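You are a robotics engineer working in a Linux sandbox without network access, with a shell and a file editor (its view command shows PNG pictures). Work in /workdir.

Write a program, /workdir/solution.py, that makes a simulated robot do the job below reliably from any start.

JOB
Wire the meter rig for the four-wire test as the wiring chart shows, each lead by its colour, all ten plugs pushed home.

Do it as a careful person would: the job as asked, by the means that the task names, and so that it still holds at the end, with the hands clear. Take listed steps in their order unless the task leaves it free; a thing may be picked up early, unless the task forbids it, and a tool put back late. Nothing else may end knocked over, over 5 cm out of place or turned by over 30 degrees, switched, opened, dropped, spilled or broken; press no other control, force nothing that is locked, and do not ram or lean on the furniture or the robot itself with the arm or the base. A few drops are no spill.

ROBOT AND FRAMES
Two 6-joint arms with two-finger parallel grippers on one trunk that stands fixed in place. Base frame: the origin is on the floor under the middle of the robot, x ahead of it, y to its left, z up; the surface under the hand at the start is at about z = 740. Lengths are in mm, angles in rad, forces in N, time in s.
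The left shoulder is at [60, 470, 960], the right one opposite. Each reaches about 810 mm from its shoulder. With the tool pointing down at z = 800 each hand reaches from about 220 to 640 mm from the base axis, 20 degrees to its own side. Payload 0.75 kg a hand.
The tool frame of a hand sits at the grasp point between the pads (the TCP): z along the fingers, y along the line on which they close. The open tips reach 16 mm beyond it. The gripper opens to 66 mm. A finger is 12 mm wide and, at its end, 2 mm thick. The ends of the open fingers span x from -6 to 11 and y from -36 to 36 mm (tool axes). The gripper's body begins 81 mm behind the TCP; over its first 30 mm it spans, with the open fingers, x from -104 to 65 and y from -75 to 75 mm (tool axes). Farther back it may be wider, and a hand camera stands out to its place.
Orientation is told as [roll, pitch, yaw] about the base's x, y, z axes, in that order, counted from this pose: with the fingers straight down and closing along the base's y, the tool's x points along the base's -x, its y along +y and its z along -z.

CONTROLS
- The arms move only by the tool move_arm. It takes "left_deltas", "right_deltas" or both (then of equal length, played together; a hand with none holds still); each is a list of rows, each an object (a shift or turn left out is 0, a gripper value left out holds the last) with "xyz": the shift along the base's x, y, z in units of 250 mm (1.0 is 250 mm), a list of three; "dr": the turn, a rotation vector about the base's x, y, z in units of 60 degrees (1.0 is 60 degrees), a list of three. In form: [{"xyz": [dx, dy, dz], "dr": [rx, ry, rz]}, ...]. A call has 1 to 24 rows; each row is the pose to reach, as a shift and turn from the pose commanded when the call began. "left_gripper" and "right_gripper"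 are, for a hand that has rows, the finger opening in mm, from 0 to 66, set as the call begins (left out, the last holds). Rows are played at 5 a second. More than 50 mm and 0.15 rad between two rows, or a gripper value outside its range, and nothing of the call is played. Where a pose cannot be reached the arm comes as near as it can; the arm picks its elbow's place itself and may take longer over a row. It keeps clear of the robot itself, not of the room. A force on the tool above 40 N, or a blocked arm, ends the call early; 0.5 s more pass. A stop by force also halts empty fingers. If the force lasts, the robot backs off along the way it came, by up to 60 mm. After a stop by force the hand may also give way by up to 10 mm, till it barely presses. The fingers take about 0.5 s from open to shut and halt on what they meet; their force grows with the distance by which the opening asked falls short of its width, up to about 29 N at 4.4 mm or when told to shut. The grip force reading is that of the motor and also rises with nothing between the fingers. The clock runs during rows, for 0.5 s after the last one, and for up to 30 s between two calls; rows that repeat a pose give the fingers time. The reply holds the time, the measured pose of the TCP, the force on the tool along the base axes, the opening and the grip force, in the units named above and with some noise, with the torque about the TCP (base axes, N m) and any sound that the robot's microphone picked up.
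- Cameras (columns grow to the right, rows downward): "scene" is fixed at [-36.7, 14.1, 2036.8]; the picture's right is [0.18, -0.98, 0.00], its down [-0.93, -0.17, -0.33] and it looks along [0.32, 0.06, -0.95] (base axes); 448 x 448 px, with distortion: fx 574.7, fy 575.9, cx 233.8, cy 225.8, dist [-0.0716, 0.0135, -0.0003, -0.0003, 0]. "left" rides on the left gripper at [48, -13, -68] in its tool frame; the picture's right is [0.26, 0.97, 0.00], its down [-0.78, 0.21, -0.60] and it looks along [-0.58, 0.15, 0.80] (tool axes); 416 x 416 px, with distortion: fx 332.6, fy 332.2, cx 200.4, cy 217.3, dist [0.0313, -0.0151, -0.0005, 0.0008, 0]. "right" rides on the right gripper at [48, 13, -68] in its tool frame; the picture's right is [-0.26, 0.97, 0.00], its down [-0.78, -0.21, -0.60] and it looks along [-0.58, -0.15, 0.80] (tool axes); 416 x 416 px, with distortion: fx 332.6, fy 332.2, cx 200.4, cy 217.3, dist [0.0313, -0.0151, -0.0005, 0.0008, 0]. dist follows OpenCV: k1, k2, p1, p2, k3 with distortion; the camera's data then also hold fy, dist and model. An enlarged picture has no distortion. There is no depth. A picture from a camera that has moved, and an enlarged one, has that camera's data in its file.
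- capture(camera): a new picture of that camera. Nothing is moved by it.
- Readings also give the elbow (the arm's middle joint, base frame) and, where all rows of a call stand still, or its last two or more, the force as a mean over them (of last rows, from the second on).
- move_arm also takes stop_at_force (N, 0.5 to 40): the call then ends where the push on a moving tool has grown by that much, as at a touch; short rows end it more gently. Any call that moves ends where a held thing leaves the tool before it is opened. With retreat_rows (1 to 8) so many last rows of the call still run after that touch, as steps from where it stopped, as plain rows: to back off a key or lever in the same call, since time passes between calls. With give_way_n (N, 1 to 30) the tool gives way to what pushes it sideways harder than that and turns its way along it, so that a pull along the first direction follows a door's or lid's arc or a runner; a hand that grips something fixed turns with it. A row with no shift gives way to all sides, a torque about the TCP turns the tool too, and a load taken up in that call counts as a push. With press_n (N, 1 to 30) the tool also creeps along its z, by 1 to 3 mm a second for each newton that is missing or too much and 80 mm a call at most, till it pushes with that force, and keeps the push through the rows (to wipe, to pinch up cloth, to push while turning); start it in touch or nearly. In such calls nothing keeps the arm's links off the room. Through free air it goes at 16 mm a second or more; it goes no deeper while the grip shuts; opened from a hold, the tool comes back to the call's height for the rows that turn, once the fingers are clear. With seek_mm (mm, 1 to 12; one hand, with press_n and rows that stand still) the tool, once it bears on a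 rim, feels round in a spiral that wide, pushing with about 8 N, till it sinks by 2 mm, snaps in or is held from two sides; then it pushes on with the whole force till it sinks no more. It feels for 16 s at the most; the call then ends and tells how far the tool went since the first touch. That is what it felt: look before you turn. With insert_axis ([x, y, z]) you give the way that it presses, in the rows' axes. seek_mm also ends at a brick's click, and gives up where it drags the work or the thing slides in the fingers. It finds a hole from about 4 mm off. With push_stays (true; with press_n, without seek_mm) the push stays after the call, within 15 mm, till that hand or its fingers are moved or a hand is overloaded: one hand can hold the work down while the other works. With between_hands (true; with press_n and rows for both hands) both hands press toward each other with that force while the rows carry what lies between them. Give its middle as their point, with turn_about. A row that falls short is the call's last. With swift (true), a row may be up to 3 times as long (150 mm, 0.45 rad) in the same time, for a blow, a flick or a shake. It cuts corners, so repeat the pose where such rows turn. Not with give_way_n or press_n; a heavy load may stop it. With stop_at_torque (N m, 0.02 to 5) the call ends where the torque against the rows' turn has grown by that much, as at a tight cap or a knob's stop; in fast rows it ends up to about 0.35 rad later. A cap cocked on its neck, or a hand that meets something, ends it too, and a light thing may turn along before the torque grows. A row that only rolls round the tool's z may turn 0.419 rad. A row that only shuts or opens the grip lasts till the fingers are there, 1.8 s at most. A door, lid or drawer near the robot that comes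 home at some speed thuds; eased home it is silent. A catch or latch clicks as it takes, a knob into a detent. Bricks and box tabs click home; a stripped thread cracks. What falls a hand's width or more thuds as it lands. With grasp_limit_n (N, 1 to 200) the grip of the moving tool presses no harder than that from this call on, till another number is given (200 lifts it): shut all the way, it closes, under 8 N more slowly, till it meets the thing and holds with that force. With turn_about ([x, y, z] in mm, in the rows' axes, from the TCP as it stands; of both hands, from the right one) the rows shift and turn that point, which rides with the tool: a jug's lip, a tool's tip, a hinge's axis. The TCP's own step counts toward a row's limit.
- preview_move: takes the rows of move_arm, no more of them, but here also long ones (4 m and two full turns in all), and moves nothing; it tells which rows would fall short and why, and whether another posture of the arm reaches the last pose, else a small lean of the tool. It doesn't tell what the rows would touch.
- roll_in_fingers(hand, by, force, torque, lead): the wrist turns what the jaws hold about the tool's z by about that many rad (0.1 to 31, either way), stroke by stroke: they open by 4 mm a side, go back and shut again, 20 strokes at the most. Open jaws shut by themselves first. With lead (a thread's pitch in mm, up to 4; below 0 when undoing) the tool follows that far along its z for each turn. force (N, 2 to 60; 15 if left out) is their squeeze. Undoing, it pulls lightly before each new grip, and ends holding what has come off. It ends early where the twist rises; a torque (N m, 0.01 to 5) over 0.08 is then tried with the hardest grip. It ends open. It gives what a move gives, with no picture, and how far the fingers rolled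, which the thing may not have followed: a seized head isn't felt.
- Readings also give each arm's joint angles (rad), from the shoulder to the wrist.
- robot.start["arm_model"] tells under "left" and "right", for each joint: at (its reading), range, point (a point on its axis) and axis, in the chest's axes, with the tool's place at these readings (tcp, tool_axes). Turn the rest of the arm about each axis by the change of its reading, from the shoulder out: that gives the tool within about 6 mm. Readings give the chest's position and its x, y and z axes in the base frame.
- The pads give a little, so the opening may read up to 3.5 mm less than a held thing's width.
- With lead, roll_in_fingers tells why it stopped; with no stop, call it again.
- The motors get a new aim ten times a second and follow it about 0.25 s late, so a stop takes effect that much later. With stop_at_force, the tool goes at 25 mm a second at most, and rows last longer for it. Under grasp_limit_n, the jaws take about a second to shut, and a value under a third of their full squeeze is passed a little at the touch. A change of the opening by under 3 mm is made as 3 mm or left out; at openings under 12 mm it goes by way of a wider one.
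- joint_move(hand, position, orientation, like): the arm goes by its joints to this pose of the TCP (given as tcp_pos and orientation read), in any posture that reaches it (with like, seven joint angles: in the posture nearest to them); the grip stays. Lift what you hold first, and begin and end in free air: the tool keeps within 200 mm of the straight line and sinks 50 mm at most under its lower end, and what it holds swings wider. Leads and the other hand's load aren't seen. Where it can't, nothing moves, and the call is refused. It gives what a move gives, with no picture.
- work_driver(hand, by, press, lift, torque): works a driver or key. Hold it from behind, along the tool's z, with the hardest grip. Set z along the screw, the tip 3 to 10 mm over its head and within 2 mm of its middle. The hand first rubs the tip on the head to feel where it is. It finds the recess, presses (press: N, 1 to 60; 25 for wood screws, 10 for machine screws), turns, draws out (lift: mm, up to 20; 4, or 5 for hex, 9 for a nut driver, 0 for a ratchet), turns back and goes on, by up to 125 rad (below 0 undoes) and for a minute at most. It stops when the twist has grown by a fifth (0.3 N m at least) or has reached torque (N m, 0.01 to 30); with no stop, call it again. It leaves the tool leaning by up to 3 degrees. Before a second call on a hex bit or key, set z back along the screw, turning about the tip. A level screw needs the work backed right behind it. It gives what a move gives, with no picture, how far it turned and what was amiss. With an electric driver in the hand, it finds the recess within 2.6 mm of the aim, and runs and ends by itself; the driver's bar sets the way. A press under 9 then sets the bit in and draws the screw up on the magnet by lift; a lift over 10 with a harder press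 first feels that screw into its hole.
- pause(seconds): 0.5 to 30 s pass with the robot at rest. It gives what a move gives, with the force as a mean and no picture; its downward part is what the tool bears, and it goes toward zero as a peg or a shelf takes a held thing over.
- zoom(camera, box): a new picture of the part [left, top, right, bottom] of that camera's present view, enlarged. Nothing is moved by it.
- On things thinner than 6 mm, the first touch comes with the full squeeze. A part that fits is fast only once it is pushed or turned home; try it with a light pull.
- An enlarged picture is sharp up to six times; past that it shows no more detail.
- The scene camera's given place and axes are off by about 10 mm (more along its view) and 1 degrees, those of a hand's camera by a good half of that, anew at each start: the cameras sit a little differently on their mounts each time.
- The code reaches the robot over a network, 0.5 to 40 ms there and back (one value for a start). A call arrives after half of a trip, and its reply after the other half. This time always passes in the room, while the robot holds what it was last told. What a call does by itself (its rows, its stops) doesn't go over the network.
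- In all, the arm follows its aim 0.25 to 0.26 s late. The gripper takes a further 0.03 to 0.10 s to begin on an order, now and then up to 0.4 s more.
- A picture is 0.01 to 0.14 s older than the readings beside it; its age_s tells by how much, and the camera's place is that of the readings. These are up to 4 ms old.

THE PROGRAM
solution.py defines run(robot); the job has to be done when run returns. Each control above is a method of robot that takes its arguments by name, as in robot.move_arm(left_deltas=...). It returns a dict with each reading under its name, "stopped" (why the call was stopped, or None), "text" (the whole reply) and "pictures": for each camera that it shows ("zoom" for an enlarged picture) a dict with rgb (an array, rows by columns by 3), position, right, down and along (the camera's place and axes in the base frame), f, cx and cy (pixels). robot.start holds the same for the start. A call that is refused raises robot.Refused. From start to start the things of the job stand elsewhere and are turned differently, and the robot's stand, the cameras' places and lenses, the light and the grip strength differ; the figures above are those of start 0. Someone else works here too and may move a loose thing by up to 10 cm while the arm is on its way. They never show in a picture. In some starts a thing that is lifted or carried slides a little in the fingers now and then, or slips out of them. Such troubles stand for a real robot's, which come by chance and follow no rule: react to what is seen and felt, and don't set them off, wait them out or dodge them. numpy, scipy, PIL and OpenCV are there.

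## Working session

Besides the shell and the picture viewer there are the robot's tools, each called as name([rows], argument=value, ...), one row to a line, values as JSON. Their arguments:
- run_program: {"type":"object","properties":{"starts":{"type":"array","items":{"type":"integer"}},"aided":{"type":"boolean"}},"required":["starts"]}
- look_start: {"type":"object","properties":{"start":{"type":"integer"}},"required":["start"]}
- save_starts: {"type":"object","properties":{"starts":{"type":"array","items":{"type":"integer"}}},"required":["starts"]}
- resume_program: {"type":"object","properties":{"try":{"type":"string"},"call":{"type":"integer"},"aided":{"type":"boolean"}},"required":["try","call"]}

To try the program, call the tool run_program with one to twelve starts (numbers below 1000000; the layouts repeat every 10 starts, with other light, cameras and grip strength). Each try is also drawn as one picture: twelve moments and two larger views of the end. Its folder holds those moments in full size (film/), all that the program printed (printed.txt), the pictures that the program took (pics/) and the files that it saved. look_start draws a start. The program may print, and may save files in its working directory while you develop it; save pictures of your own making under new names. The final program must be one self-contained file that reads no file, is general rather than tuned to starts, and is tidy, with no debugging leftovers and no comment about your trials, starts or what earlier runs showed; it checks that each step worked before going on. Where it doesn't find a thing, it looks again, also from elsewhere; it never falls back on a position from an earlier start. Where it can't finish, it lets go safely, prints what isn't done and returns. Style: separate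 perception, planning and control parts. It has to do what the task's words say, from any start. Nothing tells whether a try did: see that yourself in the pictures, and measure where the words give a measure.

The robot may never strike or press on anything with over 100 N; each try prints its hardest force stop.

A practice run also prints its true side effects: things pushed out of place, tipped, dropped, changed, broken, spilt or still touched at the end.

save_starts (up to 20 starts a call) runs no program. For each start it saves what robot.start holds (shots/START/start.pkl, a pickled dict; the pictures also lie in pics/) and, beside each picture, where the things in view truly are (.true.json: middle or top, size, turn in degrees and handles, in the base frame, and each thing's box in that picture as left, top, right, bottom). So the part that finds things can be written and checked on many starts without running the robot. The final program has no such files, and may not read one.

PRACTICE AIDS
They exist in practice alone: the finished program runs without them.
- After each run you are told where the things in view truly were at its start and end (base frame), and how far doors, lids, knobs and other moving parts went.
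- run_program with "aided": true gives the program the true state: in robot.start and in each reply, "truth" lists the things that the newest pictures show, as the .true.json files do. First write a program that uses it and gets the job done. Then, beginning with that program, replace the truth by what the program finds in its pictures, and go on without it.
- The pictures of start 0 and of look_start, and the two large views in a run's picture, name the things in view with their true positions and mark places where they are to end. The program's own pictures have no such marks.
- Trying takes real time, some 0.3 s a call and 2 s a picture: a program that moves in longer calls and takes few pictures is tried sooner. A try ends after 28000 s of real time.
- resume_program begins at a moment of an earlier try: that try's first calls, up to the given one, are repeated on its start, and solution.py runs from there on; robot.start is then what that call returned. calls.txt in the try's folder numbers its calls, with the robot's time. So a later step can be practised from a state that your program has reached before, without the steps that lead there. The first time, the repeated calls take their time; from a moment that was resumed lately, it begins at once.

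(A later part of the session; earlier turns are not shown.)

```bash
cd /workdir && cat src/45_plan.py src/70_work.py
```

```text
# ======================================================================
# Planning
# ======================================================================

Grasp = namedtuple("Grasp", "pitch roll pinch backwards")
Step = namedtuple("Step", "plug socket side receiver keep_clear", defaults=({},))
Push = namedtuple("Push", "socket side")
Tug = namedtuple("Tug", "colour side pinch goal")
PLAIN_GRASP = Grasp(np.radians(15.0), 0.0, -19.0, False)


def tool_on_plug(grasp):
    """The tool's pose in the frame of the plug, with the fingertips clear of the mat."""
    rotation = tool_rotation(np.pi * grasp.backwards, grasp.pitch, grasp.roll)
    dip = 5.0 * abs(np.sin(grasp.pitch)) + (PICK_GAP / 2 + TIP_THICKNESS) * abs(np.sin(grasp.roll))
    return pose_of(rotation, (grasp.pinch, 0.0, max(-1.6, 1.0 + dip - BODY_HALF)) - rotation @ FINGERTIP)


def hand_points(gap):
    """Points on the fingers and on the gripper's body, in the tool frame."""
    fingers = [finger_corners(gap, sign, height)[4:] for sign in (1, -1) for height in np.arange(0.0, 96.0, 4.0)]
    middles = [(corners[:2] + corners[2:]) / 2 for corners in fingers]
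    body = np.array(list(product(np.linspace(-104, 65, 7), np.linspace(-75, 75, 7), (-81.0,))))
    return np.vstack(fingers + middles + [body, box_corners((35, -30, -90), (75, 30, -55))])


class Planner:
    """Chooses what to do next and how, from the wiring and the plugs that are in sockets."""

    HOVER, NEAREST_X = 70.0, 325.0
    EASY_BEND, LEAST_BEND = 1.1, 0.7
    BERTH, MOST_ASIDES = 42.0, 5

    def __init__(self, calibration, wiring, seated):
        self.calibration, self.wiring, self.seated = calibration, wiring, seated
        self.setbacks, self.asides, self.layers = Counter(), Counter(), Counter()
        self.pinched, self.last_colour = [], None

    def failures(self, colour):
        return sum(self.setbacks[colour, side] for side in SIDES)

    def forgive(self, colour):
        for side in SIDES:
            del self.setbacks[colour, side]

    def note_moved(self, colour):
        self.layers[colour] = max(self.layers.values(), default=0) + 1

    def sockets(self, colour):
        return [socket for socket, wanted in enumerate(self.wiring) if wanted == colour]

    def bend(self, side, tool):
        return self.calibration.arms[side].bend(tool)

    def clearance(self, tool, gap, but=None):
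        """The distance from the hand to the stand, the rig, its lugs and the plugs in it."""
        points = apply(tool, hand_points(gap))
        boxes = [(RIG_BOX.min(0), RIG_BOX.max(0)),
                 ((42.0, -RIG_HALF - 22.0, RIG_FOOT), (68.0, RIG_HALF + 22.0, RIG_FOOT + 5.0))]
        boxes += [((-PLUG_LENGTH, SOCKET_Y[socket] - 7.5, -7.5), (0.0, SOCKET_Y[socket] + 7.5, 7.5))
                  for socket in self.seated if socket != but]
        on_rig = apply(inverse(self.calibration.rig), points)
        return min(box_distance(points, (-999, -999, 0), (STAND_EDGE, 999, STAND_TOP)).min(),
                   *(box_distance(on_rig, *box).min() for box in boxes))

    def lies_before(self, plug, socket, depth=58.0, width=40.0):
        """Whether a loose plug lies so near a socket that a plug in it would be in the way."""
        ahead, aside, _ = apply(inverse(self.calibration.socket(socket)), middle_of(plug))
        return ahead > -depth and abs(aside) < width

    def grasp(self, side, plug, view=None):
        """The best way for that hand to take a loose plug, and its cost; None if there is none."""
        pinches = np.array([-19.0, -22.0, -16.0, -25.0, -13.0])
        costs = 0.15 * np.abs(pinches - pinches[self.failures(plug.colour) % 4]) + 1.0 * (pinches > -15.0)
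        if view:
            swept = np.array(list(product(np.arange(-6, 7, 1.5), (-13, -11, -9, 9, 11, 13), (4.0,))))
            costs += 25.0 * view.clutter(apply(plug.pose, swept + np.outer(pinches, X)[:, None])).mean(1)
        best = None
        for (pitch, pitch_cost), roll, backwards in product(((15, 0), (22, 1), (30, 3), (3, 7)), (0, -12, 12, -24, 24),
                                                            (False, True)):
            for pinch, cost in zip(pinches, costs + pitch_cost + roll ** 2 / 40.0 + 20.0 * backwards):
                if best and cost >= best[1]:
                    continue
                grasp = Grasp(np.radians(pitch), np.radians(roll), pinch, backwards)
                tool = plug.pose @ tool_on_plug(grasp)
                bend = self.bend(side, shifted(tool, self.HOVER * Z))
                if bend < self.LEAST_BEND:
                    break
                cost += 10.0 * max(0.0, self.EASY_BEND - bend)
                if (not best or cost < best[1]) and all(self.clearance(shifted(tool, up * Z), PICK_GAP) > 2.5
                                                        for up in (0.0, 15.0, 30.0)):
                    best = grasp, cost
        return best

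    def hover(self, side, plug, grasp, orbit):
        """A pose behind and over a grasp, swung round the plug, from which the camera shows all of it."""
        tool, middle = plug.pose @ tool_on_plug(grasp), middle_of(plug)
        back = (15.0 + 65.0 * grasp.pitch) * turn(tool_heading(tool) * Z)[:, 0]
        for share, up in product((1.0, -1.0, 0.6, -0.6, 0.0), self.HOVER + np.array([-8.0, 12.0, 32.0])):
            swing = flat_pose(*middle, -SIDES[side] * orbit * share) @ pose_of(position=-middle)
            pose = swing @ shifted(tool, up * Z - back)
            if self.bend(side, pose) >= self.LEAST_BEND and self.clearance(pose, WIDE_GAP) > 12.0:
                return pose
        return shifted(tool, self.HOVER * Z)

    def way_from_under_plugs(self, plug):
        """The shift that draws a loose plug from under those that are home."""
        rig = self.calibration.rig
        overhang = max(apply(inverse(rig) @ plug.pose, PLUG_BOX)[:, 0]) + PLUG_LENGTH
        under = overhang > 0 and any(self.lies_before(plug, socket, 85.0, 35.0) for socket in self.seated)
        return -overhang * rig[:3, 0] * under

    def way_from_under_cords(self, side, tool, plug, cover):
        """The shift along itself that draws a gripped plug from under the cords over it; None if there is no such."""
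        if bool(cover.front) == bool(cover.rear):
            return None if cover.front else np.zeros(3)
        for distance in (48.0, 36.0, 24.0):
            way = (distance if cover.rear else -distance) * unit(plug.pose[:3, 0] * (X + Y))
            ends = [shifted(tool, way + up * Z) for up in (4.0, self.HOVER)]
            tip = apply(inverse(self.calibration.rig), apply(plug.pose, PLUG_TIP) + way)
            if (cover.front or box_distance(tip, RIG_BOX.min(0), RIG_BOX.max(0)) > PLUG_LENGTH) and all(
                    self.bend(side, end) >= self.LEAST_BEND and self.clearance(end, PICK_GAP) > 8.0 for end in ends):
                return way
        return None

    def is_anchored(self, colour):
        return any(socket in self.seated for socket in self.sockets(colour))

    def seat(self, side, socket, held):
        """The plug's pose in the socket, rolled so that the arm reaches it with ease; None if it cannot."""
        best = None
        for roll in (0, 10, 20, 28):
            seat = self.calibration.socket(socket) @ pose_of(turn(-SIDES[side] * np.radians(roll) * X))
            tool = seat @ inverse(held)
            bend = self.bend(side, tool)
            if bend >= self.EASY_BEND and self.clearance(tool, BODY_HALF * 2, but=socket) > 1.0:
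                best = seat
                if bend >= 1.3:
                    break
        return best

    def servers(self, socket):
        """The hands that can push a plug into a socket, the nearer one first."""
        held = inverse(tool_on_plug(PLAIN_GRASP))
        sides = sorted(SIDES, key=lambda side: -SIDES[side] * self.calibration.socket(socket)[1, 3])
        return sides[:1] + [side for side in sides[1:] if self.seat(side, socket, held) is not None]

    def taker(self, plug, servers=tuple(SIDES)):
        """The hand that had best take a loose plug, favouring those that can plug it in; None if neither can."""
        options = [(found[1] + 8.0 * (side not in servers) + 2.0 * (side != servers[0])
                    + 4.0 * self.setbacks[plug.colour, side], side)
                   for side, found in ((side, self.grasp(side, plug)) for side in SIDES) if found]
        return min(options)[1] if options else None

    def covered(self, margins, points):
        """Which points lie where the cords of some leads will hang, given a margin for each of their colours."""
        ahead, aside, _ = np.moveaxis(apply(inverse(self.calibration.rig), points), -1, 0)
        covered = np.zeros(aside.shape, bool)
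        for colour, margin in margins.items():
            left, right = (SOCKET_Y[socket] for socket in self.sockets(colour))
            depth = PLUG_LENGTH + 0.35 * np.sqrt(CORD_LENGTH ** 2 - (left - right) ** 2)
            covered |= (ahead > -depth - 0.5 * margin) & (aside < left + margin) & (aside > right - margin)
        return covered

    def way_out(self, plug, colours, margin=25.0):
        """How far a loose plug has to be moved to be clear of the cords of these leads."""
        shifts = np.multiply.outer(np.arange(0.0, 600.0, 20.0), [Y, -Y, -X])
        points = apply(plug.pose, np.outer([0.0, -PLUG_LENGTH], X)) + shifts[:, :, None]
        clear = ~self.covered(dict.fromkeys(colours, margin), points).any(-1)
        return 20.0 * np.argmax((clear & (points[..., 0].min(-1) > self.NEAREST_X - PLUG_LENGTH)).any(-1))

    def lies_on(self, upper, lower, loose, crossings):
        """How far one lead is seen to lie across another, or was laid down so, from 0 to 1."""
        above, below = ([middle_of(plug)[1] for plug in loose if plug.colour == colour] for colour in (upper, lower))
        laid = self.layers[upper] > self.layers[lower] and min(above) < max(below) and min(below) < max(above)
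        return ramp(crossings[upper, lower] - crossings[lower, upper] + 40.0 * laid, 8.0, 48.0)

    def order(self, loose, crossings):
        """The order of the unfinished leads in which they get least in each other's way."""
        colours = sorted({plug.colour for plug in loose})
        urgency = {colour: 400.0 * self.is_anchored(colour) + 200.0 * (colour == self.last_colour)
                   + 5.0 * self.asides[colour] - 120.0 * self.failures(colour) for colour in colours}
        costs = {}

        def clearing(colour, earlier):
            if (colour, earlier) not in costs:
                ways = [self.way_out(plug, earlier) for plug in loose if plug.colour == colour]
                costs[colour, earlier] = (sum(way + 100.0 * (way > 0) for way in ways)
                                          + 450.0 * sum(self.lies_on(colour, lower, loose, crossings) for lower in earlier))
            return costs[colour, earlier]

        return min(permutations(colours), key=lambda order: sum(
            clearing(colour, frozenset(order[:place])) + min(place, 1 + 0.1 * place) * urgency[colour]
            for place, colour in enumerate(order)))

    def pairs(self, colour, loose):
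        """The loose plugs of a lead with their sockets, the one nearer the middle first unless that keeps failing."""
        sockets = [socket for socket in self.sockets(colour) if socket not in self.seated]
        plugs = sorted([plug for plug in loose if plug.colour == colour], key=lambda plug: -plug.score)
        if len(sockets) == 1 or len(plugs) == 1:
            return [(plug, min(sockets, key=lambda socket: abs(self.calibration.socket(socket)[1, 3] - plug.pose[1, 3])))
                    for plug in plugs]
        pairs = zip(sorted(plugs[:2], key=lambda plug: -plug.pose[1, 3]), sockets)
        return sorted(pairs, key=lambda pair: abs(pair[0].pose[1, 3]), reverse=self.failures(colour) % 3 == 2)

    def step_aside(self, plug, socket, order, loose):
        """The step that moves a loose plug out of the way of this one's lead; None if none need be moved.

        Plugs make way toward the far side, the outermost first, so that their leads do not get crossed.
        """
        edges = [self.calibration.socket(socket)[1, 3] for socket in self.sockets(plug.colour)]
        away, room, step = np.sign(np.mean(edges) - plug.pose[1, 3]), 0.0, None
        for other in sorted(loose, key=lambda other: away * other.pose[1, 3]):
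            if other.colour == plug.colour:
                blocks = other is not plug and socket is not None and self.lies_before(other, socket)
            else:
                blocks = self.way_out(other, [plug.colour], 25.0 + 1.15 * room) > 0
            side = self.taker(other) if blocks and self.asides[other.colour] < self.MOST_ASIDES else None
            if side:
                keep_clear = dict.fromkeys(order[:order.index(other.colour)], 35.0) | {plug.colour: 35.0 + room}
                step = Step(other, None, side, side, keep_clear)
                room += self.BERTH * (away * other.pose[1, 3] > min(away * np.array(edges)) - 15.0)
        if step:
            self.asides[step.plug.colour] += 1
        return step

    def next_step(self, loose, crossings):
        """The most promising step; None if no loose plug is wanted and within reach."""
        sure = [plug for plug in loose if plug.score >= SURE_SCORE]
        for plugs in (sure, loose):
            order = self.order(plugs, crossings)
            for colour in order:
                for plug, socket in self.pairs(colour, plugs):
                    servers = self.servers(socket)
                    side = self.taker(plug, servers)
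                    if side:
                        self.last_colour, socket = colour, socket if side in servers else None
                        return self.step_aside(plug, socket, order, sure) or Step(plug, socket, side, servers[0])
        return None

    def kinking(self, plug, places, loose):
        """How far laying a plug down at each of these places would push its cord back on itself."""
        ends = [other.pose for other in loose if other.colour == plug.colour]
        ends += [self.calibration.socket(socket) for socket in self.sockets(plug.colour) if socket in self.seated]
        bight = np.mean([apply(end, -0.45 * CORD_LENGTH * X) for end in ends], axis=0)
        ways = (places[:, :3, 3] - bight) * (X + Y)
        slack = np.linalg.norm(plug.pose[:2, 3] - bight[:2]) - np.linalg.norm(ways, axis=1)
        return 0.8 * np.maximum(0.0, slack) + 70.0 * (1.0 - np.sum(unit(ways) * places[:, :3, 0], axis=1))

    def tangling(self, step, points, loose, views):
        """How far a plug, given by some of its points at each of many places, or its cord would lie across other things."""
        plug, middles = step.plug, points.mean(1)
        others = [colour for colour in LEAD_CONTRAST if colour != plug.colour]
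        costs = sum(weight * np.max([view.clutter(points, colours) for view in views], axis=0).mean(1)
                    for weight, colours in ((600.0, others), (150.0, [plug.colour])))
< truncated lines 256-459 >
...ockets, one checked step at a time."""

    LIFT, LANE = 58.0, 85.0
    ORBITS = (0.5, 0.0, -0.45, 0.15)
    AIMS = ((0.0, 0.0), (0.0, -0.6), (1.5, 0.0), (-1.5, 0.0), (0.0, 1.4), (0.0, -1.8))
    CORD_DRAG, PLUG_DRAG = 14.0, 40.0
    MOST_STEPS, MOST_FAILURES, MOST_TUGS, MOST_PUSHES = 70, 4, 10, 3

    def __init__(self, bench, wiring):
        self.bench, self.wiring, self.calibration = bench, wiring, bench.calibration
        self.planner = Planner(bench.calibration, wiring, bench.seated)
        self.pushes, self.missed = Counter(), 0

    def grasp(self, hand, plug, view=None):
        found = self.planner.grasp(hand.side, plug, view)
        if not found:
            raise Trouble(f"the {hand.side} hand cannot take the {plug.colour} plug")
        return found[0]

    def approach(self, hand, plug):
        """Hover over a loose plug until two pictures agree on how it lies; returns it and the last view."""
        pictures, grasp = [], self.grasp(hand, plug)
        for orbit in self.ORBITS:
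            hand.travel(self.planner.hover(hand.side, plug, grasp, orbit), gap=WIDE_GAP)
            seen, view = self.bench.look_again(hand, plug)
            if not seen:
                continue
            pictures.append(view.picture)
            exact = fit_lying_plug(pictures[-2:], seen) if len(pictures) > 1 else None
            if exact:
                return exact, view
            found = self.planner.grasp(hand.side, seen)
            plug, grasp = (seen, found[0]) if found else (plug, grasp)
        raise Trouble(f"the pictures do not agree on how the {plug.colour} plug lies")

    def lower(self, hand, tool, gap):
        """Lower the open fingers to a tool pose; returns whether they got there."""
        place = apply(tool, FINGERTIP)
        hand.move(shifted(tool, 60.0 * Z), shifted(tool, 40.0 * Z), gap=gap, hold=1)
        hand.move(shifted(tool, 22.0 * Z))
        for up in (12.0, 4.0, 0.0):
            hand.slide(place + up * Z - apply(hand.pose, FINGERTIP), FINGERTIP)
            debug_if(apply(hand.pose, FINGERTIP)[2] > place[2] + up + 3.0, '  high', up, apply(hand.pose, FINGERTIP)[2] - place[2] - up, hand.force)
            if apply(hand.pose, FINGERTIP)[2] > place[2] + up + 5.5:
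                return False
        way = hand.bring(FINGERTIP, place, 1.3, tries=2)
        debug('  down', way, hand.force)
        return np.linalg.norm(way) <= 3.5

    def close_on(self, hand, colour, tool):
        """Take hold of a plug; after a failure, with the fingers less open so that they fit in beside it."""
        if not self.lower(hand, tool, PICK_GAP - 5.0 * (self.planner.failures(colour) % 2)):
            raise Trouble(f"the fingers do not get down to the {colour} plug")
        hand.grip(0.0, rows=4)
        debug('  gap', hand.gap)
        if not hand.holds_plug:
            raise Trouble(f"the fingers shut to {hand.gap:.1f} mm instead of on the {colour} plug")

    def lift(self, hand, plug, way):
        """Raise a plug that has just been gripped, first drawing it along the mat from under what is over it."""
        way = max(way, self.planner.way_from_under_plugs(plug), key=np.linalg.norm)
        if way.any():
            hand.slide(4.0 * Z)
            hand.slide(way, pace=7.0)
        hand.slide((self.LIFT - 4.0 * way.any()) * Z, hold=1)

    def carry(self, hand, held, goal):
        """Take the plug to a pose by way of the lane before the rig, high enough to clear all plugs."""
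        rig, route = self.calibration.rig, []
        for pose in (hand.pose @ held, goal):
            ahead, _, up = apply(inverse(rig), pose[:3, 3])
            way = min(0.0, -self.LANE - ahead), 0.0, RIG_FOOT + BODY_HALF + self.LIFT - up
            route.append(shifted(pose, rig[:3, :3] @ way))
        above = shifted(goal, (route[1][2, 3] - goal[2, 3]) * Z)
        hand.move(*(pose @ inverse(held) for pose in (*route, above, goal)), pace=18.0, hold=1, most_drag=self.PLUG_DRAG)

    def withdraw(self, hand, distance=55.0):
        """Open the fingers a little and draw them back along themselves."""
        hand.grip(PICK_GAP)
        hand.relax()
        hand.slide(-15.0 * hand.pose[:3, 2], pace=8.0)
        hand.move(shifted(hand.pose, (distance - 15.0) * Z), hold=1)

    def lay_down(self, hand, held, place):
        self.carry(hand, held, shifted(place, 22.0 * Z))
        middle = apply(held, PLUG_MIDDLE)
        for up in (10.0, 2.0):
            hand.slide(apply(place, PLUG_MIDDLE) + up * Z - apply(hand.pose, middle), middle)
        self.withdraw(hand, Planner.HOVER)

    def leave_in(self, hand, socket, snapped):
        """Let go of a plug in a socket; one that has not just snapped in is looked at."""
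        colour = self.wiring[socket]
        if snapped:
            self.bench.seated[socket] = 0.0
            self.bench.snapped.add(socket)
            self.planner.forgive(colour)
        self.withdraw(hand)
        if not snapped:
            self.bench.see_socket(hand, socket, colour)

    def finish(self, insertion, socket, free=None):
        """Push home a plug that is part way in, or else draw it out; returns whether the hand has left it in."""
        snapped = insertion.push_home(free)
        if not snapped and insertion.hand.holds_plug and insertion.pull_out():
            self.bench.seated.pop(socket, None)
            return False
        self.leave_in(insertion.hand, socket, snapped)
        return True

    def plug_in(self, hand, socket, held):
        """Carry the held plug to its socket and push it home; returns None then, else how it is held."""
        axes = self.calibration.rig[:3, :3]
        for aim in (None, *self.AIMS):
            seen, ridden = self.bench.see_held(hand, self.wiring[socket], held)
            debug_if(ridden, '  RIDDEN')
            seat = None if seen is None or ridden else self.planner.seat(hand.side, socket, seen)
            held = held if seen is None else seen
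            if seat is None:
                break
            if aim is None:
                self.carry(hand, held, along(seat, -46.0))
                continue
            insertion = Insertion(hand, held, shifted(seat, axes[:, 1:] @ aim), axes)
            insertion.line_up()
            free = insertion.enter()
            if free is not None:
                return None if self.finish(insertion, socket, free) else held
            insertion.pull_out()
        return held

    def had_better_tug(self, colour, cover):
        """Whether lifting a covered plug would strain a lead that is plugged in, and its cord is still to be tried."""
        return (any(self.planner.is_anchored(other) for other in (cover.front | cover.rear) - {colour})
                and self.planner.failures(colour) < self.MOST_FAILURES and len(self.planner.pinched) < self.MOST_TUGS // 2)

    def take_step(self, hand, step):
        """Pick a loose plug up, and plug it in or lay it down elsewhere."""
        colour = step.plug.colour
        plug, view = self.approach(hand, step.plug)
        grasp = self.grasp(hand, plug, view)
        tool, cover = plug.pose @ tool_on_plug(grasp), view.cover(plug)
        way = self.planner.way_from_under_cords(hand.side, tool, plug, cover)
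        debug('  grasp', np.degrees(grasp[:2]), float(grasp[2]), grasp[3], pose_step(plug.pose) * DEG, 'OVERLAID' * bool(cover.front or cover.rear), cover, way)
        if way is None and self.had_better_tug(colour, cover):
            self.planner.setbacks[colour, hand.side] += self.MOST_FAILURES
            raise Trouble(f"the {colour} plug lies under a lead that is plugged in")
        self.close_on(hand, colour, tool)
        held = squared(inverse(hand.pose) @ plug.pose)
        self.planner.note_moved(colour)
        self.lift(hand, plug, np.zeros(3) if way is None else way)
        if step.socket is None:
            seen, _ = self.bench.see_held(hand, colour, held)
            held = held if seen is None else seen
        else:
            held = self.plug_in(hand, step.socket, held)
            if held is None:
                return
        place = self.planner.resting_place(step, held, hand.pose, self.bench.loose, self.bench.views)
        if place is None:
            raise Trouble(f"there is no place to lay the {colour} plug down")
        debug('  lay', pose_step(place) * DEG)
        self.lay_down(hand, held, place)
        if step.socket is not None:
            raise Trouble(f"the {colour} plug did not go into its socket")

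    def push_again(self, hand, push):
        """Take hold of a plug that stands out of its socket and push it home, or else put it in anew."""
        socket, colour = push.socket, self.wiring[push.socket]
        self.pushes[socket] += 1
        held = inverse(tool_on_plug(PLAIN_GRASP))
        seat = self.planner.seat(hand.side, socket, held)
        if seat is None:
            raise Trouble(f"the {hand.side} hand cannot reach the {colour} plug in its socket")
        insertion = Insertion(hand, held, seat, self.calibration.rig[:3, :3])
        tool = insertion.leaning(PIN_LENGTH - self.bench.seated[socket])
        hand.travel(shifted(tool, Planner.HOVER * Z))
        self.close_on(hand, colour, tool)
        if socket in self.bench.snapped:
            self.leave_in(hand, socket, insertion.drive(*insertion.regrip(), most_stalls=3))
        elif not self.finish(insertion, socket) and self.plug_in(hand, socket, held) is not None:
            raise Trouble(f"the {colour} plug did not go home")

    def tug(self, hand, tug):
        """Draw a plug into the open by its cord, as far as it comes with ease."""
        self.planner.forgive(tug.colour)
        hand.travel(shifted(tug.pinch, Planner.HOVER * Z))
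        self.lower(hand, tug.pinch, CORD_GAP)
        hand.grip(0.0, rows=4)
        debug('  gap', hand.gap)
        raised = shifted(hand.pose, (-20.0, 0.0, 50.0))
        hand.move(raised, shifted(tug.goal, 50.0 * Z), shifted(tug.goal, 15.0 * Z), pace=6.0, most_drag=self.CORD_DRAG)
        self.withdraw(hand, Planner.HOVER)

    def let_go(self, hand):
        """Leave in its socket or put down on the mat whatever is still held, and raise the hand."""
        hand.relax()
        ahead, aside, up = apply(inverse(self.calibration.rig) @ hand.pose, FINGERTIP)
        if hand.holds_plug:
            socket = np.argmin(np.abs(np.subtract(SOCKET_Y, aside)))
            if ahead > -BODY_LENGTH and np.hypot(aside - SOCKET_Y[socket], up) < BODY_HALF:
                return self.leave_in(hand, socket, snapped=False)
            if up > RIG_FOOT + 14.0:
                with suppress(Trouble):
                    hand.slide(min(0.0, -self.LANE - ahead) * self.calibration.rig[:3, 0])
                    hand.slide((RIG_FOOT + 10.0 - up) * Z)
        self.withdraw(hand, Planner.HOVER)
        for _ in range(3):  # a cord that has caught round the fingers drops off only as they rise
            if hand.pose[2, 3] < TABLE_Z + 180.0 and self.planner.bend(hand.side, shifted(hand.pose, 35.0 * Z)) > 0.4:
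                hand.move(shifted(hand.pose, 35.0 * Z))

    def empty_sockets(self):
        return [socket for socket in range(len(self.wiring)) if socket not in self.bench.seated]

    def to_push_again(self):
        return [socket for socket in self.bench.seated
                if not self.bench.is_home(socket) and self.pushes[socket] < self.MOST_PUSHES]

    def choose(self):
        """The method to go on with, the lead it deals with and its plan; None if there is none."""
        bench, planner = self.bench, self.planner
        for socket in self.to_push_again():
            return self.push_again, self.wiring[socket], Push(socket, planner.servers(socket)[0])
        empty = self.empty_sockets()
        colours = {self.wiring[socket] for socket in empty}
        if not empty:
            return None
        for look in (bench.survey, bench.search):
            debug_tag(look.__name__)
            look(colours)
            debug('loose', *(f'{p.colour[:3]}({middle_of(p)[0]:.0f},{middle_of(p)[1]:.0f},{np.degrees(heading_of(p.pose)):.0f};{p.score:.2f})' for p in bench.loose))
            seen = Counter(plug.colour for plug in bench.loose if plug.score >= SURE_SCORE)
            missed = (Counter(self.wiring[socket] for socket in empty) - seen).total()
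            if look == bench.survey and missed > self.missed:
                continue
            crossings = sum((view.crossings() for view in bench.views), Counter())
            debug('cross', {f'{a[:3]}>{b[:3]}': int(n - crossings[b, a]) for (a, b), n in crossings.items() if n - crossings[b, a] > 8})
            self.missed, step = missed, planner.next_step(bench.loose, crossings)
            if step and planner.failures(step.plug.colour) < self.MOST_FAILURES:
                return self.take_step, step.plug.colour, step
        bench.inspect(empty, self.wiring)
        if self.empty_sockets() != empty:
            return self.choose()
        traces = trace_cords([view.picture for view in bench.views], self.calibration)
        for colour in sorted(colours, key=lambda colour: -planner.failures(colour)):
            stuck = [plug for plug in ([step.plug] if step else []) + bench.loose if plug.colour == colour][:1]
            tug = len(planner.pinched) < self.MOST_TUGS and planner.tug(colour, stuck, traces)
            if tug:
                return self.tug, colour, tug
        return step and (self.take_step, step.plug.colour, step)

    def go_on(self):
        """Take the next step; returns whether there was one."""
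        popped = any([hand.has_heard("pop") for hand in self.bench.hands.values()])
        if popped or not (self.empty_sockets() or self.to_push_again()):
            debug_tag('inspect')
            self.bench.inspect(list(self.bench.seated), self.wiring)
        choice = self.choose()
        if not choice:
            return False
        method, colour, plan = choice
        debug('STEP', method.__name__, colour, *((middle_of(plan.plug)[:2].round(), plan[1:]) if isinstance(plan, Step) else plan if isinstance(plan, Push) else (plan.side, pose_step(plan.pinch)[:2].round(), pose_step(plan.goal)[:2].round())))
        debug_tag('step')
        hand = self.bench.hands[plan.side]
        try:
            method(hand, plan)
        except MISHAPS as trouble:
            debug('TROUBLE', trouble, '' if isinstance(trouble, Trouble) else 'EXCEPTION')
            print(f"Letting go, for {trouble}.")
            self.planner.setbacks[colour, plan.side] += 1
            self.let_go(hand)
        self.bench.park(hand)
        return True

    def wire(self):
        for _ in range(self.MOST_STEPS):
            try:
                if not self.go_on():
                    return
            except MISHAPS as trouble:
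                debug('TROUBLE2', trouble, '' if isinstance(trouble, Trouble) else 'EXCEPTION')
                print(f"Clearing the hands, for {trouble}.")
                self.bench.clear_hands()
```

```bash
cd /workdir && sed -n 250,332p src/45_plan.py && sed -n 1,125p src/70_work.py
```

```text
    def tangling(self, step, points, loose, views):
        """How far a plug, given by some of its points at each of many places, or its cord would lie across other things."""
        plug, middles = step.plug, points.mean(1)
        others = [colour for colour in LEAD_CONTRAST if colour != plug.colour]
        costs = sum(weight * np.max([view.clutter(points, colours) for view in views], axis=0).mean(1)
                    for weight, colours in ((600.0, others), (150.0, [plug.colour])))
        for other in loose:
            if other is plug or other.score < SURE_SCORE:
                continue
            middle, is_twin = middle_of(other), other.colour == plug.colour
            passes = (middles[:, 1] - middle[1]) * (middle_of(plug)[1] - middle[1]) < 0
            costs += (150.0 if is_twin else 45.0) * passes + 300.0 * (np.linalg.norm(points - middle, axis=-1).min(1) < 18.0)
            if is_twin:
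                costs += 200.0 * self.covered(step.keep_clear, np.linspace(middle, middles, 12, axis=1)).any(1)
        return costs

    def resting_place(self, step, held, tool, loose, views):
        """A free place at which this hand can lay its plug down and the receiver can take it."""
        rig = self.calibration.rig
        places = np.array([flat_pose(x, y, self.calibration.mat_z(x, y) + BODY_HALF, heading)
                           for x in np.arange(self.NEAREST_X, rig[0, 3], 12.0)
                           for y in rig[1, 3] + np.arange(-MAT_HALF + 15.0, MAT_HALF - 10.0, 10.0)
                           for heading in np.radians((0, -35, 35, -70, 70))])
        places = places[box_distance(apply(inverse(rig), places[:, :3, 3]), RIG_BOX.min(0), RIG_BOX.max(0)) > 69.0]
        footprint = np.array(list(product(np.arange(-44.0, 13.0, 3.0), np.arange(-15.0, 16.0, 3.0), (0.0,))))
        points = footprint @ places[:, :3, :3].transpose(0, 2, 1) + places[:, None, :3, 3]
        costs = 0.3 * np.linalg.norm(places[:, :2, 3] - tool[:2, 3], axis=1) + 70.0 * np.abs(places[:, 1, 0])
        costs += self.kinking(step.plug, places, loose) + self.tangling(step, points, loose, views)
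        costs += 500.0 * self.covered(step.keep_clear, points).any(1)
        costs += 1.2 * np.maximum(0.0, 45.0 - SIDES[step.receiver] * places[:, 1, 3]) * (step.receiver != step.side)
        for socket in set(self.sockets(step.plug.colour)) & set(self.seated):
            rear = apply(self.calibration.socket(socket), -PLUG_LENGTH * X)
            costs += 10.0 * np.maximum(0.0, np.linalg.norm(points[:, 0] - rear, axis=1) - 0.82 * CORD_LENGTH)
        for place, roll in product(places[np.argsort(costs)], np.radians((0.0, 10.0, 20.0))):
            rolled = shifted(place, 9.0 * roll * Z) @ pose_of(turn(-SIDES[step.side] * roll * X))
            laying = rolled @ inverse(held)
            if (abs(tool_heading(laying) - tool_heading(tool)) < 2.1 and self.bend(step.side, laying) >= 0.9
                    and self.bend(step.receiver, place @ tool_on_plug(PLAIN_GRASP)) >= 0.9
                    and self.clearance(laying, PICK_GAP) > 5.0):
                return rolled
        return None

    def pinch(self, side, stretch):
        """The tool pose at which that hand pinches a stretch of cord on the mat; None if it cannot."""
        for pitch, roll, heading in product((0, 15, 30), (0, -12, 12), (0.0, np.pi)):
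            rotation = tool_rotation(heading, *np.radians((pitch, roll)))
            tool = stretch @ pose_of(rotation, -rotation @ FINGERTIP - (CORD_RADIUS - 0.04 * pitch) * Z)
            if self.bend(side, shifted(tool, self.HOVER * Z)) >= self.LEAST_BEND and all(
                    self.clearance(shifted(tool, up * Z), CORD_GAP) > 3.0 for up in (0.0, 15.0, 30.0)):
                return tool
        return None

    def tug(self, colour, plugs, traces):
        """Where to take the cord of a plug that cannot be taken itself, and where to draw it; None if nowhere."""
        stuck = [apply(plug.pose, -(PLUG_LENGTH + 15.0) * X) for plug in plugs]
        homes = [apply(self.calibration.socket(socket), -PLUG_LENGTH * X)
                 for socket in self.sockets(colour) if socket in self.seated]
        others = np.vstack([points for other, points in traces.items() if other != colour])
        near_rig = self.calibration.rig[0, 3] - PLUG_LENGTH - 75.0

        def cost(stretch):
            place, beside = stretch[:3, 3], np.abs(apply(inverse(stretch), others)[:, :2])
            return (sum(np.linalg.norm(place - end) for end in stuck) - 0.6 * sum(np.linalg.norm(place - end) for end in homes)
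                    + 10.0 * np.sum(np.all(beside < (11.0, CORD_GAP / 2 + 6.0), axis=1)) + 2.5 * max(0.0, place[0] - near_rig)
                    + 150.0 * sum(np.linalg.norm(place - tried) < 15.0 for tried in self.pinched))

        for stretch in sorted(cord_stretches(traces[colour]), key=cost):
            place = stretch[:3, 3]
            goals = np.array([(x, place[1] + aside, place[2]) for x in (270.0, 300.0, 330.0)
                              for aside in np.arange(-150.0, 151.0, 15.0)])
            gains = np.minimum(np.linalg.norm(goals - (stuck or [place])[0], axis=1), 230.0) - 0.5 * goals[:, 0]
            for home in homes:
                slack = 0.92 * CORD_LENGTH - np.linalg.norm(place - stuck[0]) if stuck else np.linalg.norm(place - home)
                gains -= 3.0 * np.maximum(0.0, np.linalg.norm(goals - home, axis=1) - slack)
            gains -= 0.1 * np.abs(goals[:, 1] - place[1])
            for side in sorted(SIDES, key=lambda side: -SIDES[side] * place[1]):
                tool = self.pinch(side, stretch)
                for goal in goals[np.argsort(-gains)[:20]] if tool is not None else ():
                    end = shifted(tool, goal - place)
                    if self.bend(side, end) >= self.LEAST_BEND and self.clearance(end, CORD_GAP) > 10.0:
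                        self.pinched.append(place)
                        return Tug(colour, side, tool, end)
        return None
# ======================================================================
# Control: pushing a plug into a socket
# ======================================================================


class Insertion:
    """One hand's try at putting the plug that it holds into a socket.

    The arm is soft and gives under the push, and a plug that is askew by two degrees jams.
    """

    BORE_DEPTH, DETENT, SAG = 6.5, 3.5, 0.4
    RIM_PUSH, USUAL_PUSH, HARDEST_PUSH, SWAY, BOB = 9.0, 16.0, 22.0, 4.0, 1.2
    HIGHEST_READING, LONGEST_LEAD = 35.0, 72.0

    def __init__(self, hand, held, seat, axes):
        self.hand, self.held, self.seat, self.axes = hand, held, shifted(seat, -self.SAG * Z), axes
        self.tip, self.pin, self.axis = apply(held, PLUG_TIP), apply(held, 0.5 * PLUG_TIP), axes[:, 0]
        self.pinch = apply(held, apply(inverse(held), FINGERTIP) * X)
        slanted = axes.T @ (self.axis + 0.45 * unit((seat[:3, 3] - hand.model.kinematics.points[0]) * (X + Y)))
        self.slant = slanted[1] / slanted[0]

    def place(self, point):
        """Where a point of the tool frame is from the mouth of the socket, along the rig's axes."""
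        return self.axes.T @ (apply(self.hand.pose, point) - self.seat[:3, 3])

    def give(self, point):
        return self.axes.T @ self.hand.compliance(point, self.hand.pose)[:3] @ self.axes

    def leaning(self, depth):
        """The tool pose with the pin's tip at that depth, leaned so that the push will set it straight."""
        push = self.USUAL_PUSH * self.axes @ (1.0, self.slant, 0.0)
        twist = self.hand.compliance(self.tip, self.seat @ inverse(self.held))[3:] @ push
        at_tip = pose_of(turn(twist) @ self.seat[:3, :3], self.seat[:3, 3] + depth * self.axis)
        return along(at_tip, -PIN_LENGTH) @ inverse(self.held)

    def line_up(self):
        self.hand.move(self.leaning(-20.0))
        for out in (13.0, 7.0, 2.0):
            self.hand.slide(-self.axes @ (self.place(self.tip) + out * X), self.tip)

    def enter(self):
        """Feel the tip into the socket; returns the force reading of free travel, or None if it meets the rim."""
        hand, give, first = self.hand, self.give(self.tip)[:, 0], self.place(self.tip)[0]
        command, trim, free = np.zeros(3), np.zeros(3), [hand.force]
        for _ in range(20):
            place = self.place(self.tip)
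            force = max(0.0, command[0] - place[0] + first) / give[0]
            debug(f'   enter {place[0] - PIN_LENGTH:.1f} N {force:.1f}', place[1:], hand.force, debug_truth(hand))
            if place[0] > self.BORE_DEPTH:
                return np.mean(free[-3:], axis=0)
            if place[0] < 1.5:
                free.append(hand.force)
            trim[1:] -= 0.6 * place[1:] * (force < 2.0)
            advance = max(2.0, 0.8 * give[0] * (force > 1.0))
            wanted = np.r_[command[0] + advance, give[1:] * (force + 0.5 * advance / give[0])] + trim
            if force > self.RIM_PUSH or hand.press(self.axes @ (wanted - command)):
                break
            command = wanted
        debug('  rim')
        return None

    def drive(self, free, level, most_stalls=13):
        """Push harder and harder with the plug level, then sway and bob till it runs true; returns whether it snapped in."""
        hand, give, stalls = self.hand, self.give(self.pin), 0
        hand.has_heard("snap")
        for _ in range(40):
            force = self.axes.T @ (free - hand.force)
            high = self.place(self.pinch)[2] - level + self.BOB * np.sin(0.5 * stalls)
            debug(f'   push {self.place(self.tip)[0] - PIN_LENGTH:.1f} N {force[0]:.1f}', np.r_[force[1:], self.place(self.pinch)[2], high], hand.force, round(hand.lead), hand.heard, debug_truth(hand))
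            if "snap" in hand.heard or stalls > most_stalls or abs(high) > 4.0:
                break
            room = min(self.HARDEST_PUSH - force[0], self.HIGHEST_READING - np.linalg.norm(hand.force),
                       (self.LONGEST_LEAD - hand.lead) / 3.0)
            stalls += bool(stalls or room < 2.0)
            more, aside = min(0.7 * room, 1.5), self.slant * force[0] + self.SWAY * np.sin(stalls) - force[1]
            shift = self.axes @ give @ (more, self.slant * more + np.clip(0.7 * aside, -3.5, 3.5), 0.0)
            sink = np.clip(1.8 * high, -1.5 * (force[0] > 13.0), 2.5)
            if hand.press(shift - sink * Z):
                break
        debug('  pushed', f'N {force[0]:.1f}', hand.force, np.linalg.norm(hand.force).round(1), hand.heard, 'bend', hand.angles[2].round(2), 'sways', stalls, hand.reply['stopped'] and 'STOP')
        hand.unload(self.pin)
        return hand.has_heard("snap")

    def regrip(self):
        """Let the plug right itself in the socket and take it anew; returns the free force reading and the pinch's height."""
        hand, depth = self.hand, min(self.place(self.tip)[0], PIN_LENGTH - self.DETENT)
        hand.grip(PICK_GAP)
        hand.relax()
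        hand.move(self.leaning(depth - 8.0))
        for back in (5.0, 2.0, 0.0):
            hand.slide(self.axes @ ((depth - back) * X - self.place(self.tip)), self.tip)
        free = hand.force
        hand.grip(0.0, rows=4)
        return free, self.place(self.pinch)[2]

    def push_home(self, free=None):
        """Push the plug on from part way in; returns whether it snapped in."""
        if free is not None and self.drive(free, np.clip(1.3 - 1.06 * self.hand.angles[2], -0.8, 0.2)):
            return True
        for lower in (0.0, 0.7):
            free, level = self.regrip()
            if self.hand.holds_plug and self.drive(free, level - lower):
                return True
        return False

    def pull_out(self):
        """Draw the plug straight back, clear of the socket; returns whether it came."""
        hand = self.hand
        hand.unload(self.tip)
        while self.place(self.tip)[0] > 4.0:
            if (np.linalg.norm(hand.force) > self.HIGHEST_READING - 6.0 or hand.lead > self.LONGEST_LEAD - 10.0
                    or hand.press(self.axes @ (self.give(self.tip) @ (-1.5, -1.5 * self.slant, 0.0) - X))):
                hand.unload(self.tip)
                return False
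        hand.relax()
        hand.slide(-self.axes @ (self.place(self.tip) + 28.0 * X), self.tip, pace=6.0)
        return True


# ======================================================================
# Control: the job
# ======================================================================
```

```bash
cd /workdir && cat src/00_head.py src/60_bench.py src/80_run.py
```

```text
"""Wire the meter rig for the four-wire test with five patch leads.

Lengths are in mm and angles in rad; a pose is a 4 x 4 matrix in the base frame.
A plug's frame sits on the front of its body with x along the pin. The rig's frame
sits mid-way along the row of sockets with x into them, y to the left and z up.
"""

from collections import Counter, namedtuple
from contextlib import suppress
from itertools import permutations, product

import cv2
import numpy as np
from scipy.ndimage import map_coordinates, median_filter
from scipy.spatial import ConvexHull
from scipy.spatial.transform import Rotation

SIDES = {"left": 1.0, "right": -1.0}
FINGERS_DOWN = np.diag([-1.0, 1.0, -1.0])
ELBOW_STRAIGHT = 0.21
WIDEST_HEADING = 1.95
PICTURE_SIZE = 416
EDGES_PER_CLUE = 6.0
TABLE_Z = 740.0
STAND_EDGE, STAND_TOP = 190.0, 835.0

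# A finger's end in the tool frame.
TIP_Z, TIP_FRONT, TIP_REAR, TIP_THICKNESS = 15.1, -1.3, 8.7, 1.7
FINGERTIP = np.array([(TIP_FRONT + TIP_REAR) / 2, 0.0, TIP_Z])
WIDE_GAP, PICK_GAP, CORD_GAP = 66.0, 22.0, 16.0

# The plugs.
BODY_LENGTH, BODY_HALF, PIN_LENGTH, PLUG_LENGTH = 32.0, 6.0, 16.5, 42.2
CORD_LENGTH, CORD_RADIUS = 390.0, 1.6

# The rig: its sockets from left to right, and the heights of its top and foot over them.
SOCKET_Y = (213.0, 173.0, 111.0, 71.0, 9.0, -31.0, -71.0, -111.0, -173.0, -213.0)
RED_SOCKETS = (1, 2, 4, 5, 8)
RIG_TOP, RIG_FOOT, RIG_DEPTH, RIG_HALF = 22.0, -34.0, 110.0, 241.0
SOCKET_Z = TABLE_Z - RIG_FOOT
MAT_HALF = 390.0
# ======================================================================
# Control: looking round the bench
# ======================================================================


def side_pose(side, x, y, z, heading=0.0, pitch=0.0, roll=0.0):
    """A tool pose given in degrees for the left hand, mirrored for the right one."""
    sign = SIDES[side]
    return pose_of(tool_rotation(*np.radians([sign * heading, pitch, -sign * roll])), (x, sign * y, z))


class Bench:
    """Both hands, and what their cameras and ears have found out.

    seated tells for each socket with a plug in it how far that plug stands out.
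    """

    LOOKOUT = (405, 360, 1060, -95, -15)
    OTHER_VIEWS = ((400, 70, 950, -8, 0), (300, 110, 960, -8, -12), (330, 330, 980, -8, -12), (440, 310, 960, -8, -8))
    FINGER_VIEWS = ((400, 330, 980, 17, 35), (400, 380, 1020, 35, 50), (380, 330, 900, 0, -15))
    SEARCH_VIEWS = ((330, 70, 950, -12, 17), (350, 160, 920, -9, 14), (380, 280, 950, -30, 14))
    RIG_VIEWS = ((-90, 150, 90, 0, 15, 0), (-50, 190, 55, -20, 25, 0), (-40, 110, 110, 20, 5, 0),
                 (-130, 60, 60, -25, 20, 0), (-45, 30, 55, 0, 25, 20), (-45, -40, 55, 0, 25, 30),
                 (-140, -20, 70, 10, 30, 5), (-45, 100, 50, 0, 15, 25), (-65, 180, 50, 0, 15, 0))
    SOCKET_VIEWS = ((-45, 10, 60, 0, 12, 10), (-70, 30, 65, -15, 15, 10), (-35, 0, 75, 10, 10, 20))
    CHART_VIEWS = ((380, 100, 1020, -17, 60), (380, 130, 1020, -33, 52), (400, 120, 1030, -20, 42), (380, 60, 1020, -3, 60))
    SURELY_HOME, HOME_WITHIN, CATCH_WITHIN = 0.3, 0.8, 4.5

    def __init__(self, robot):
        self.calibration = Calibration(robot.start)
        self.hands = {side: Hand(robot, side, self.calibration.arms[side]) for side in SIDES}
        self.seated, self.snapped, self.loose, self.views = {}, set(), [], []

    def park(self, hand):
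        middle = 0.0 if self.calibration.rig is None else self.calibration.rig[1, 3]
        hand.travel(shifted(side_pose(hand.side, *self.LOOKOUT), middle * Y))
        hand.grip(WIDE_GAP)

    def clear_hands(self):
        """Open the fingers and take both hands up and away, as far as they will go."""
        for hand in self.hands.values():
            for _ in range(3):
                with suppress(Trouble):
                    if hand.pose[2, 3] < SOCKET_Z + 100.0:
                        hand.relax()
                        hand.grip(max(hand.gap, PICK_GAP))
                        hand.slide(-60.0 * hand.pose[:3, 2])
                    self.park(hand)
                    break

    def calibrate(self):
        for hand in self.hands.values():
            self.see_fingers(hand)
        for hand in self.hands.values():
            self.search_rig(hand)
            self.see_rig(hand)
            self.park(hand)

    def see_fingers(self, hand):
        for view in self.FINGER_VIEWS:
            hand.move(side_pose(hand.side, *view), gap=WIDE_GAP, hold=1)
            fit = fit_fingers(hand.look(), hand.look_closely(), hand.gap, hand.model.mount)
            debug('fingers', hand.side, fit and (fit.found, fit.share))
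            if fit:
                return self.calibration.add_fingers(hand.side, fit)
        raise Trouble(f"the {hand.side} camera does not show its fingers")

    def search_rig(self, hand):
        for view in self.SEARCH_VIEWS:
            hand.move(side_pose(hand.side, *view), hold=2)
            details = hand.look_closely()
            fit = find_rig(hand.look(), details)
            debug('search', hand.side, fit and (fit.found, fit.share))
            if fit:
                self.calibration.add_sighting(hand.side, details[0], fit)
                return self.calibration.solve()
        raise Trouble(f"the {hand.side} camera does not find the rig")

    def see_rig(self, hand):
        """Sight the rig from many postures, which tells the joints' offsets."""
        calibration = self.calibration
        for view in self.RIG_VIEWS:
            pose = shifted(calibration.rig @ side_pose(hand.side, *view), -0.7 * calibration.rig[1, 3] * Y)
            angles, miss = hand.model.solve(pose, hand.angles)
            if miss > 0.1 or angles[2] < 0.7:
                debug('skip', view)
                continue
            hand.move(pose, hold=2)
            details = hand.look_closely()
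            hand.model.note_mount(hand.reported, details[0].told)
            fit = fit_rig(details, calibration.rig, 7.0) or fit_rig(details, calibration.rig, 16.0)
            debug(' view', fit and (fit.found, round(fit.share, 2)))
            if fit:
                calibration.add_sighting(hand.side, details[0], fit)
                calibration.solve()
        debug('offsets', np.degrees(hand.model.offsets), 'rig', pose_step(calibration.rig) * [1, 1, 1, 57.3, 57.3, 57.3])

    def read_wiring(self):
        """The colour of the lead that belongs in each socket."""
        for hand in self.hands.values():
            for view in self.CHART_VIEWS:
                hand.travel(side_pose(hand.side, *view))
                wiring = read_chart(hand.look(), self.calibration.rig)
                if wiring:
                    self.park(hand)
                    return wiring
            self.park(hand)
        raise Trouble("the wiring chart cannot be read")

    def mat_view(self, picture, *bounds):
        solids = [Solid(apply(self.calibration.rig, RIG_BOX))]
        solids += [Solid(apply(self.seated_pose(socket), np.vstack([PLUG_BODY.corners, PLUG_RELIEF.corners])))
                   for socket in self.seated]
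        return MatView(picture, self.calibration, solids, *bounds)

    def possible(self, plugs):
        """The plugs without those that would lie inside the rig."""
        into = inverse(self.calibration.rig)
        return [plug for plug in plugs
                if box_distance(apply(into @ plug.pose, 0.5 * PLUG_TIP), RIG_BOX.min(0), RIG_BOX.max(0)) > -3.0]

    def survey(self, colours):
        """Find the loose plugs from both lookouts."""
        self.views = [self.mat_view(picture) for hand in self.hands.values() for picture in hand.look_closely(244)]
        self.loose = self.possible(distinct([plug for view in self.views for plug in view.plugs(colours)]))

    def search(self, colours):
        """Look for more loose plugs from other places."""
        for hand in self.hands.values():
            for view in self.OTHER_VIEWS:
                hand.travel(side_pose(hand.side, *view))
                self.views.append(self.mat_view(hand.look()))
                self.loose = self.possible(distinct(self.loose + self.views[-1].plugs(colours)))
            self.park(hand)

    def look_again(self, hand, plug):
        """A close look at a loose plug: the plug as it seems to lie now, if it is seen, and the view of it."""
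        middle = middle_of(plug)
        for picture in (lambda: hand.look_at(middle + box_corners((-50, -50, 0), (50, 50, 12))), hand.look):
            view = self.mat_view(picture(), middle[:2] - 150.0, middle[:2] + 150.0)
            near = [(seen.score - np.linalg.norm(middle_of(seen) - middle) / 100.0, seen)
                    for seen in self.possible(view.plugs([plug.colour], 0.4, PROPPED_PITCHES))]
            likeness, seen = max(near, key=lambda pair: pair[0], default=(0.0, None))
            if likeness > 0.33:
                return seen, view
        return None, None

    def see_held(self, hand, colour, held):
        """The pose of the plug in the tool frame, or None if it is not made out; and whether a cord rides on its pin."""
        if not hand.holds_plug:
            raise Trouble(f"the {colour} plug is not in the fingers")
        picture = hand.look_at(apply(hand.pose @ held, PLUG_BOX))
        seen = fit_held_plug(picture, colour, held, hand.gap)
        return seen, seen is not None and cord_on_pin(picture, colour, seen)

    def see_socket(self, hand, socket, colour, views=()):
        """Note what is in a socket, as seen from where the hand is, or from as many of these views as it takes."""
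        seat, outs = self.calibration.socket(socket), []
        for view in views or (None,):
            if view:
                hand.travel(seat @ side_pose(hand.side, *view), gap=WIDE_GAP)
            plug = fit_seated_plug(hand.look_at(apply(seat, PLUG_BOX * 1.2)), colour, seat)
            if plug:
                outs.append(-apply(inverse(seat), plug.pose[:3, 3])[0])
                if np.mean(outs) < self.SURELY_HOME:
                    break
        self.seated.pop(socket, None)
        if outs:
            self.seated[socket] = np.median(outs)
        if views and self.seated.get(socket, np.inf) > self.CATCH_WITHIN:
            self.snapped.discard(socket)

    def inspect(self, sockets, wiring):
        """See what is in these sockets, each with the nearer hand."""
        for hand in self.hands.values():
            sign = SIDES[hand.side]
            own = [socket for socket in sockets if sign * self.calibration.socket(socket)[1, 3] > 0]
            for socket in sorted(own, key=lambda socket: sign * socket):
                self.see_socket(hand, socket, wiring[socket], self.SOCKET_VIEWS)
            if own:
                self.park(hand)

    def seated_pose(self, socket):
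        return along(self.calibration.socket(socket), -self.seated[socket])

    def is_home(self, socket):
        """Whether a plug has snapped into the socket and is not seen to stand out."""
        return socket in self.snapped and self.seated.get(socket, np.inf) < self.HOME_WITHIN
def run(robot):
    bench = Bench(robot)
    debug_keep(bench)
    try:
        bench.calibrate()
        wiring = bench.read_wiring()
    except MISHAPS as trouble:
        bench.clear_hands()
        print(f"Not done: no lead is plugged in, for {trouble}.")
        return
    Wirer(bench, wiring).wire()
    bench.clear_hands()
    undone = [socket for socket in range(len(wiring)) if not bench.is_home(socket)]
    for socket in undone:
        print(f"Not done: no {wiring[socket]} plug is known to be home in socket {socket + 1} from the left.")
    if not undone:
        print("All ten plugs are home.")
```

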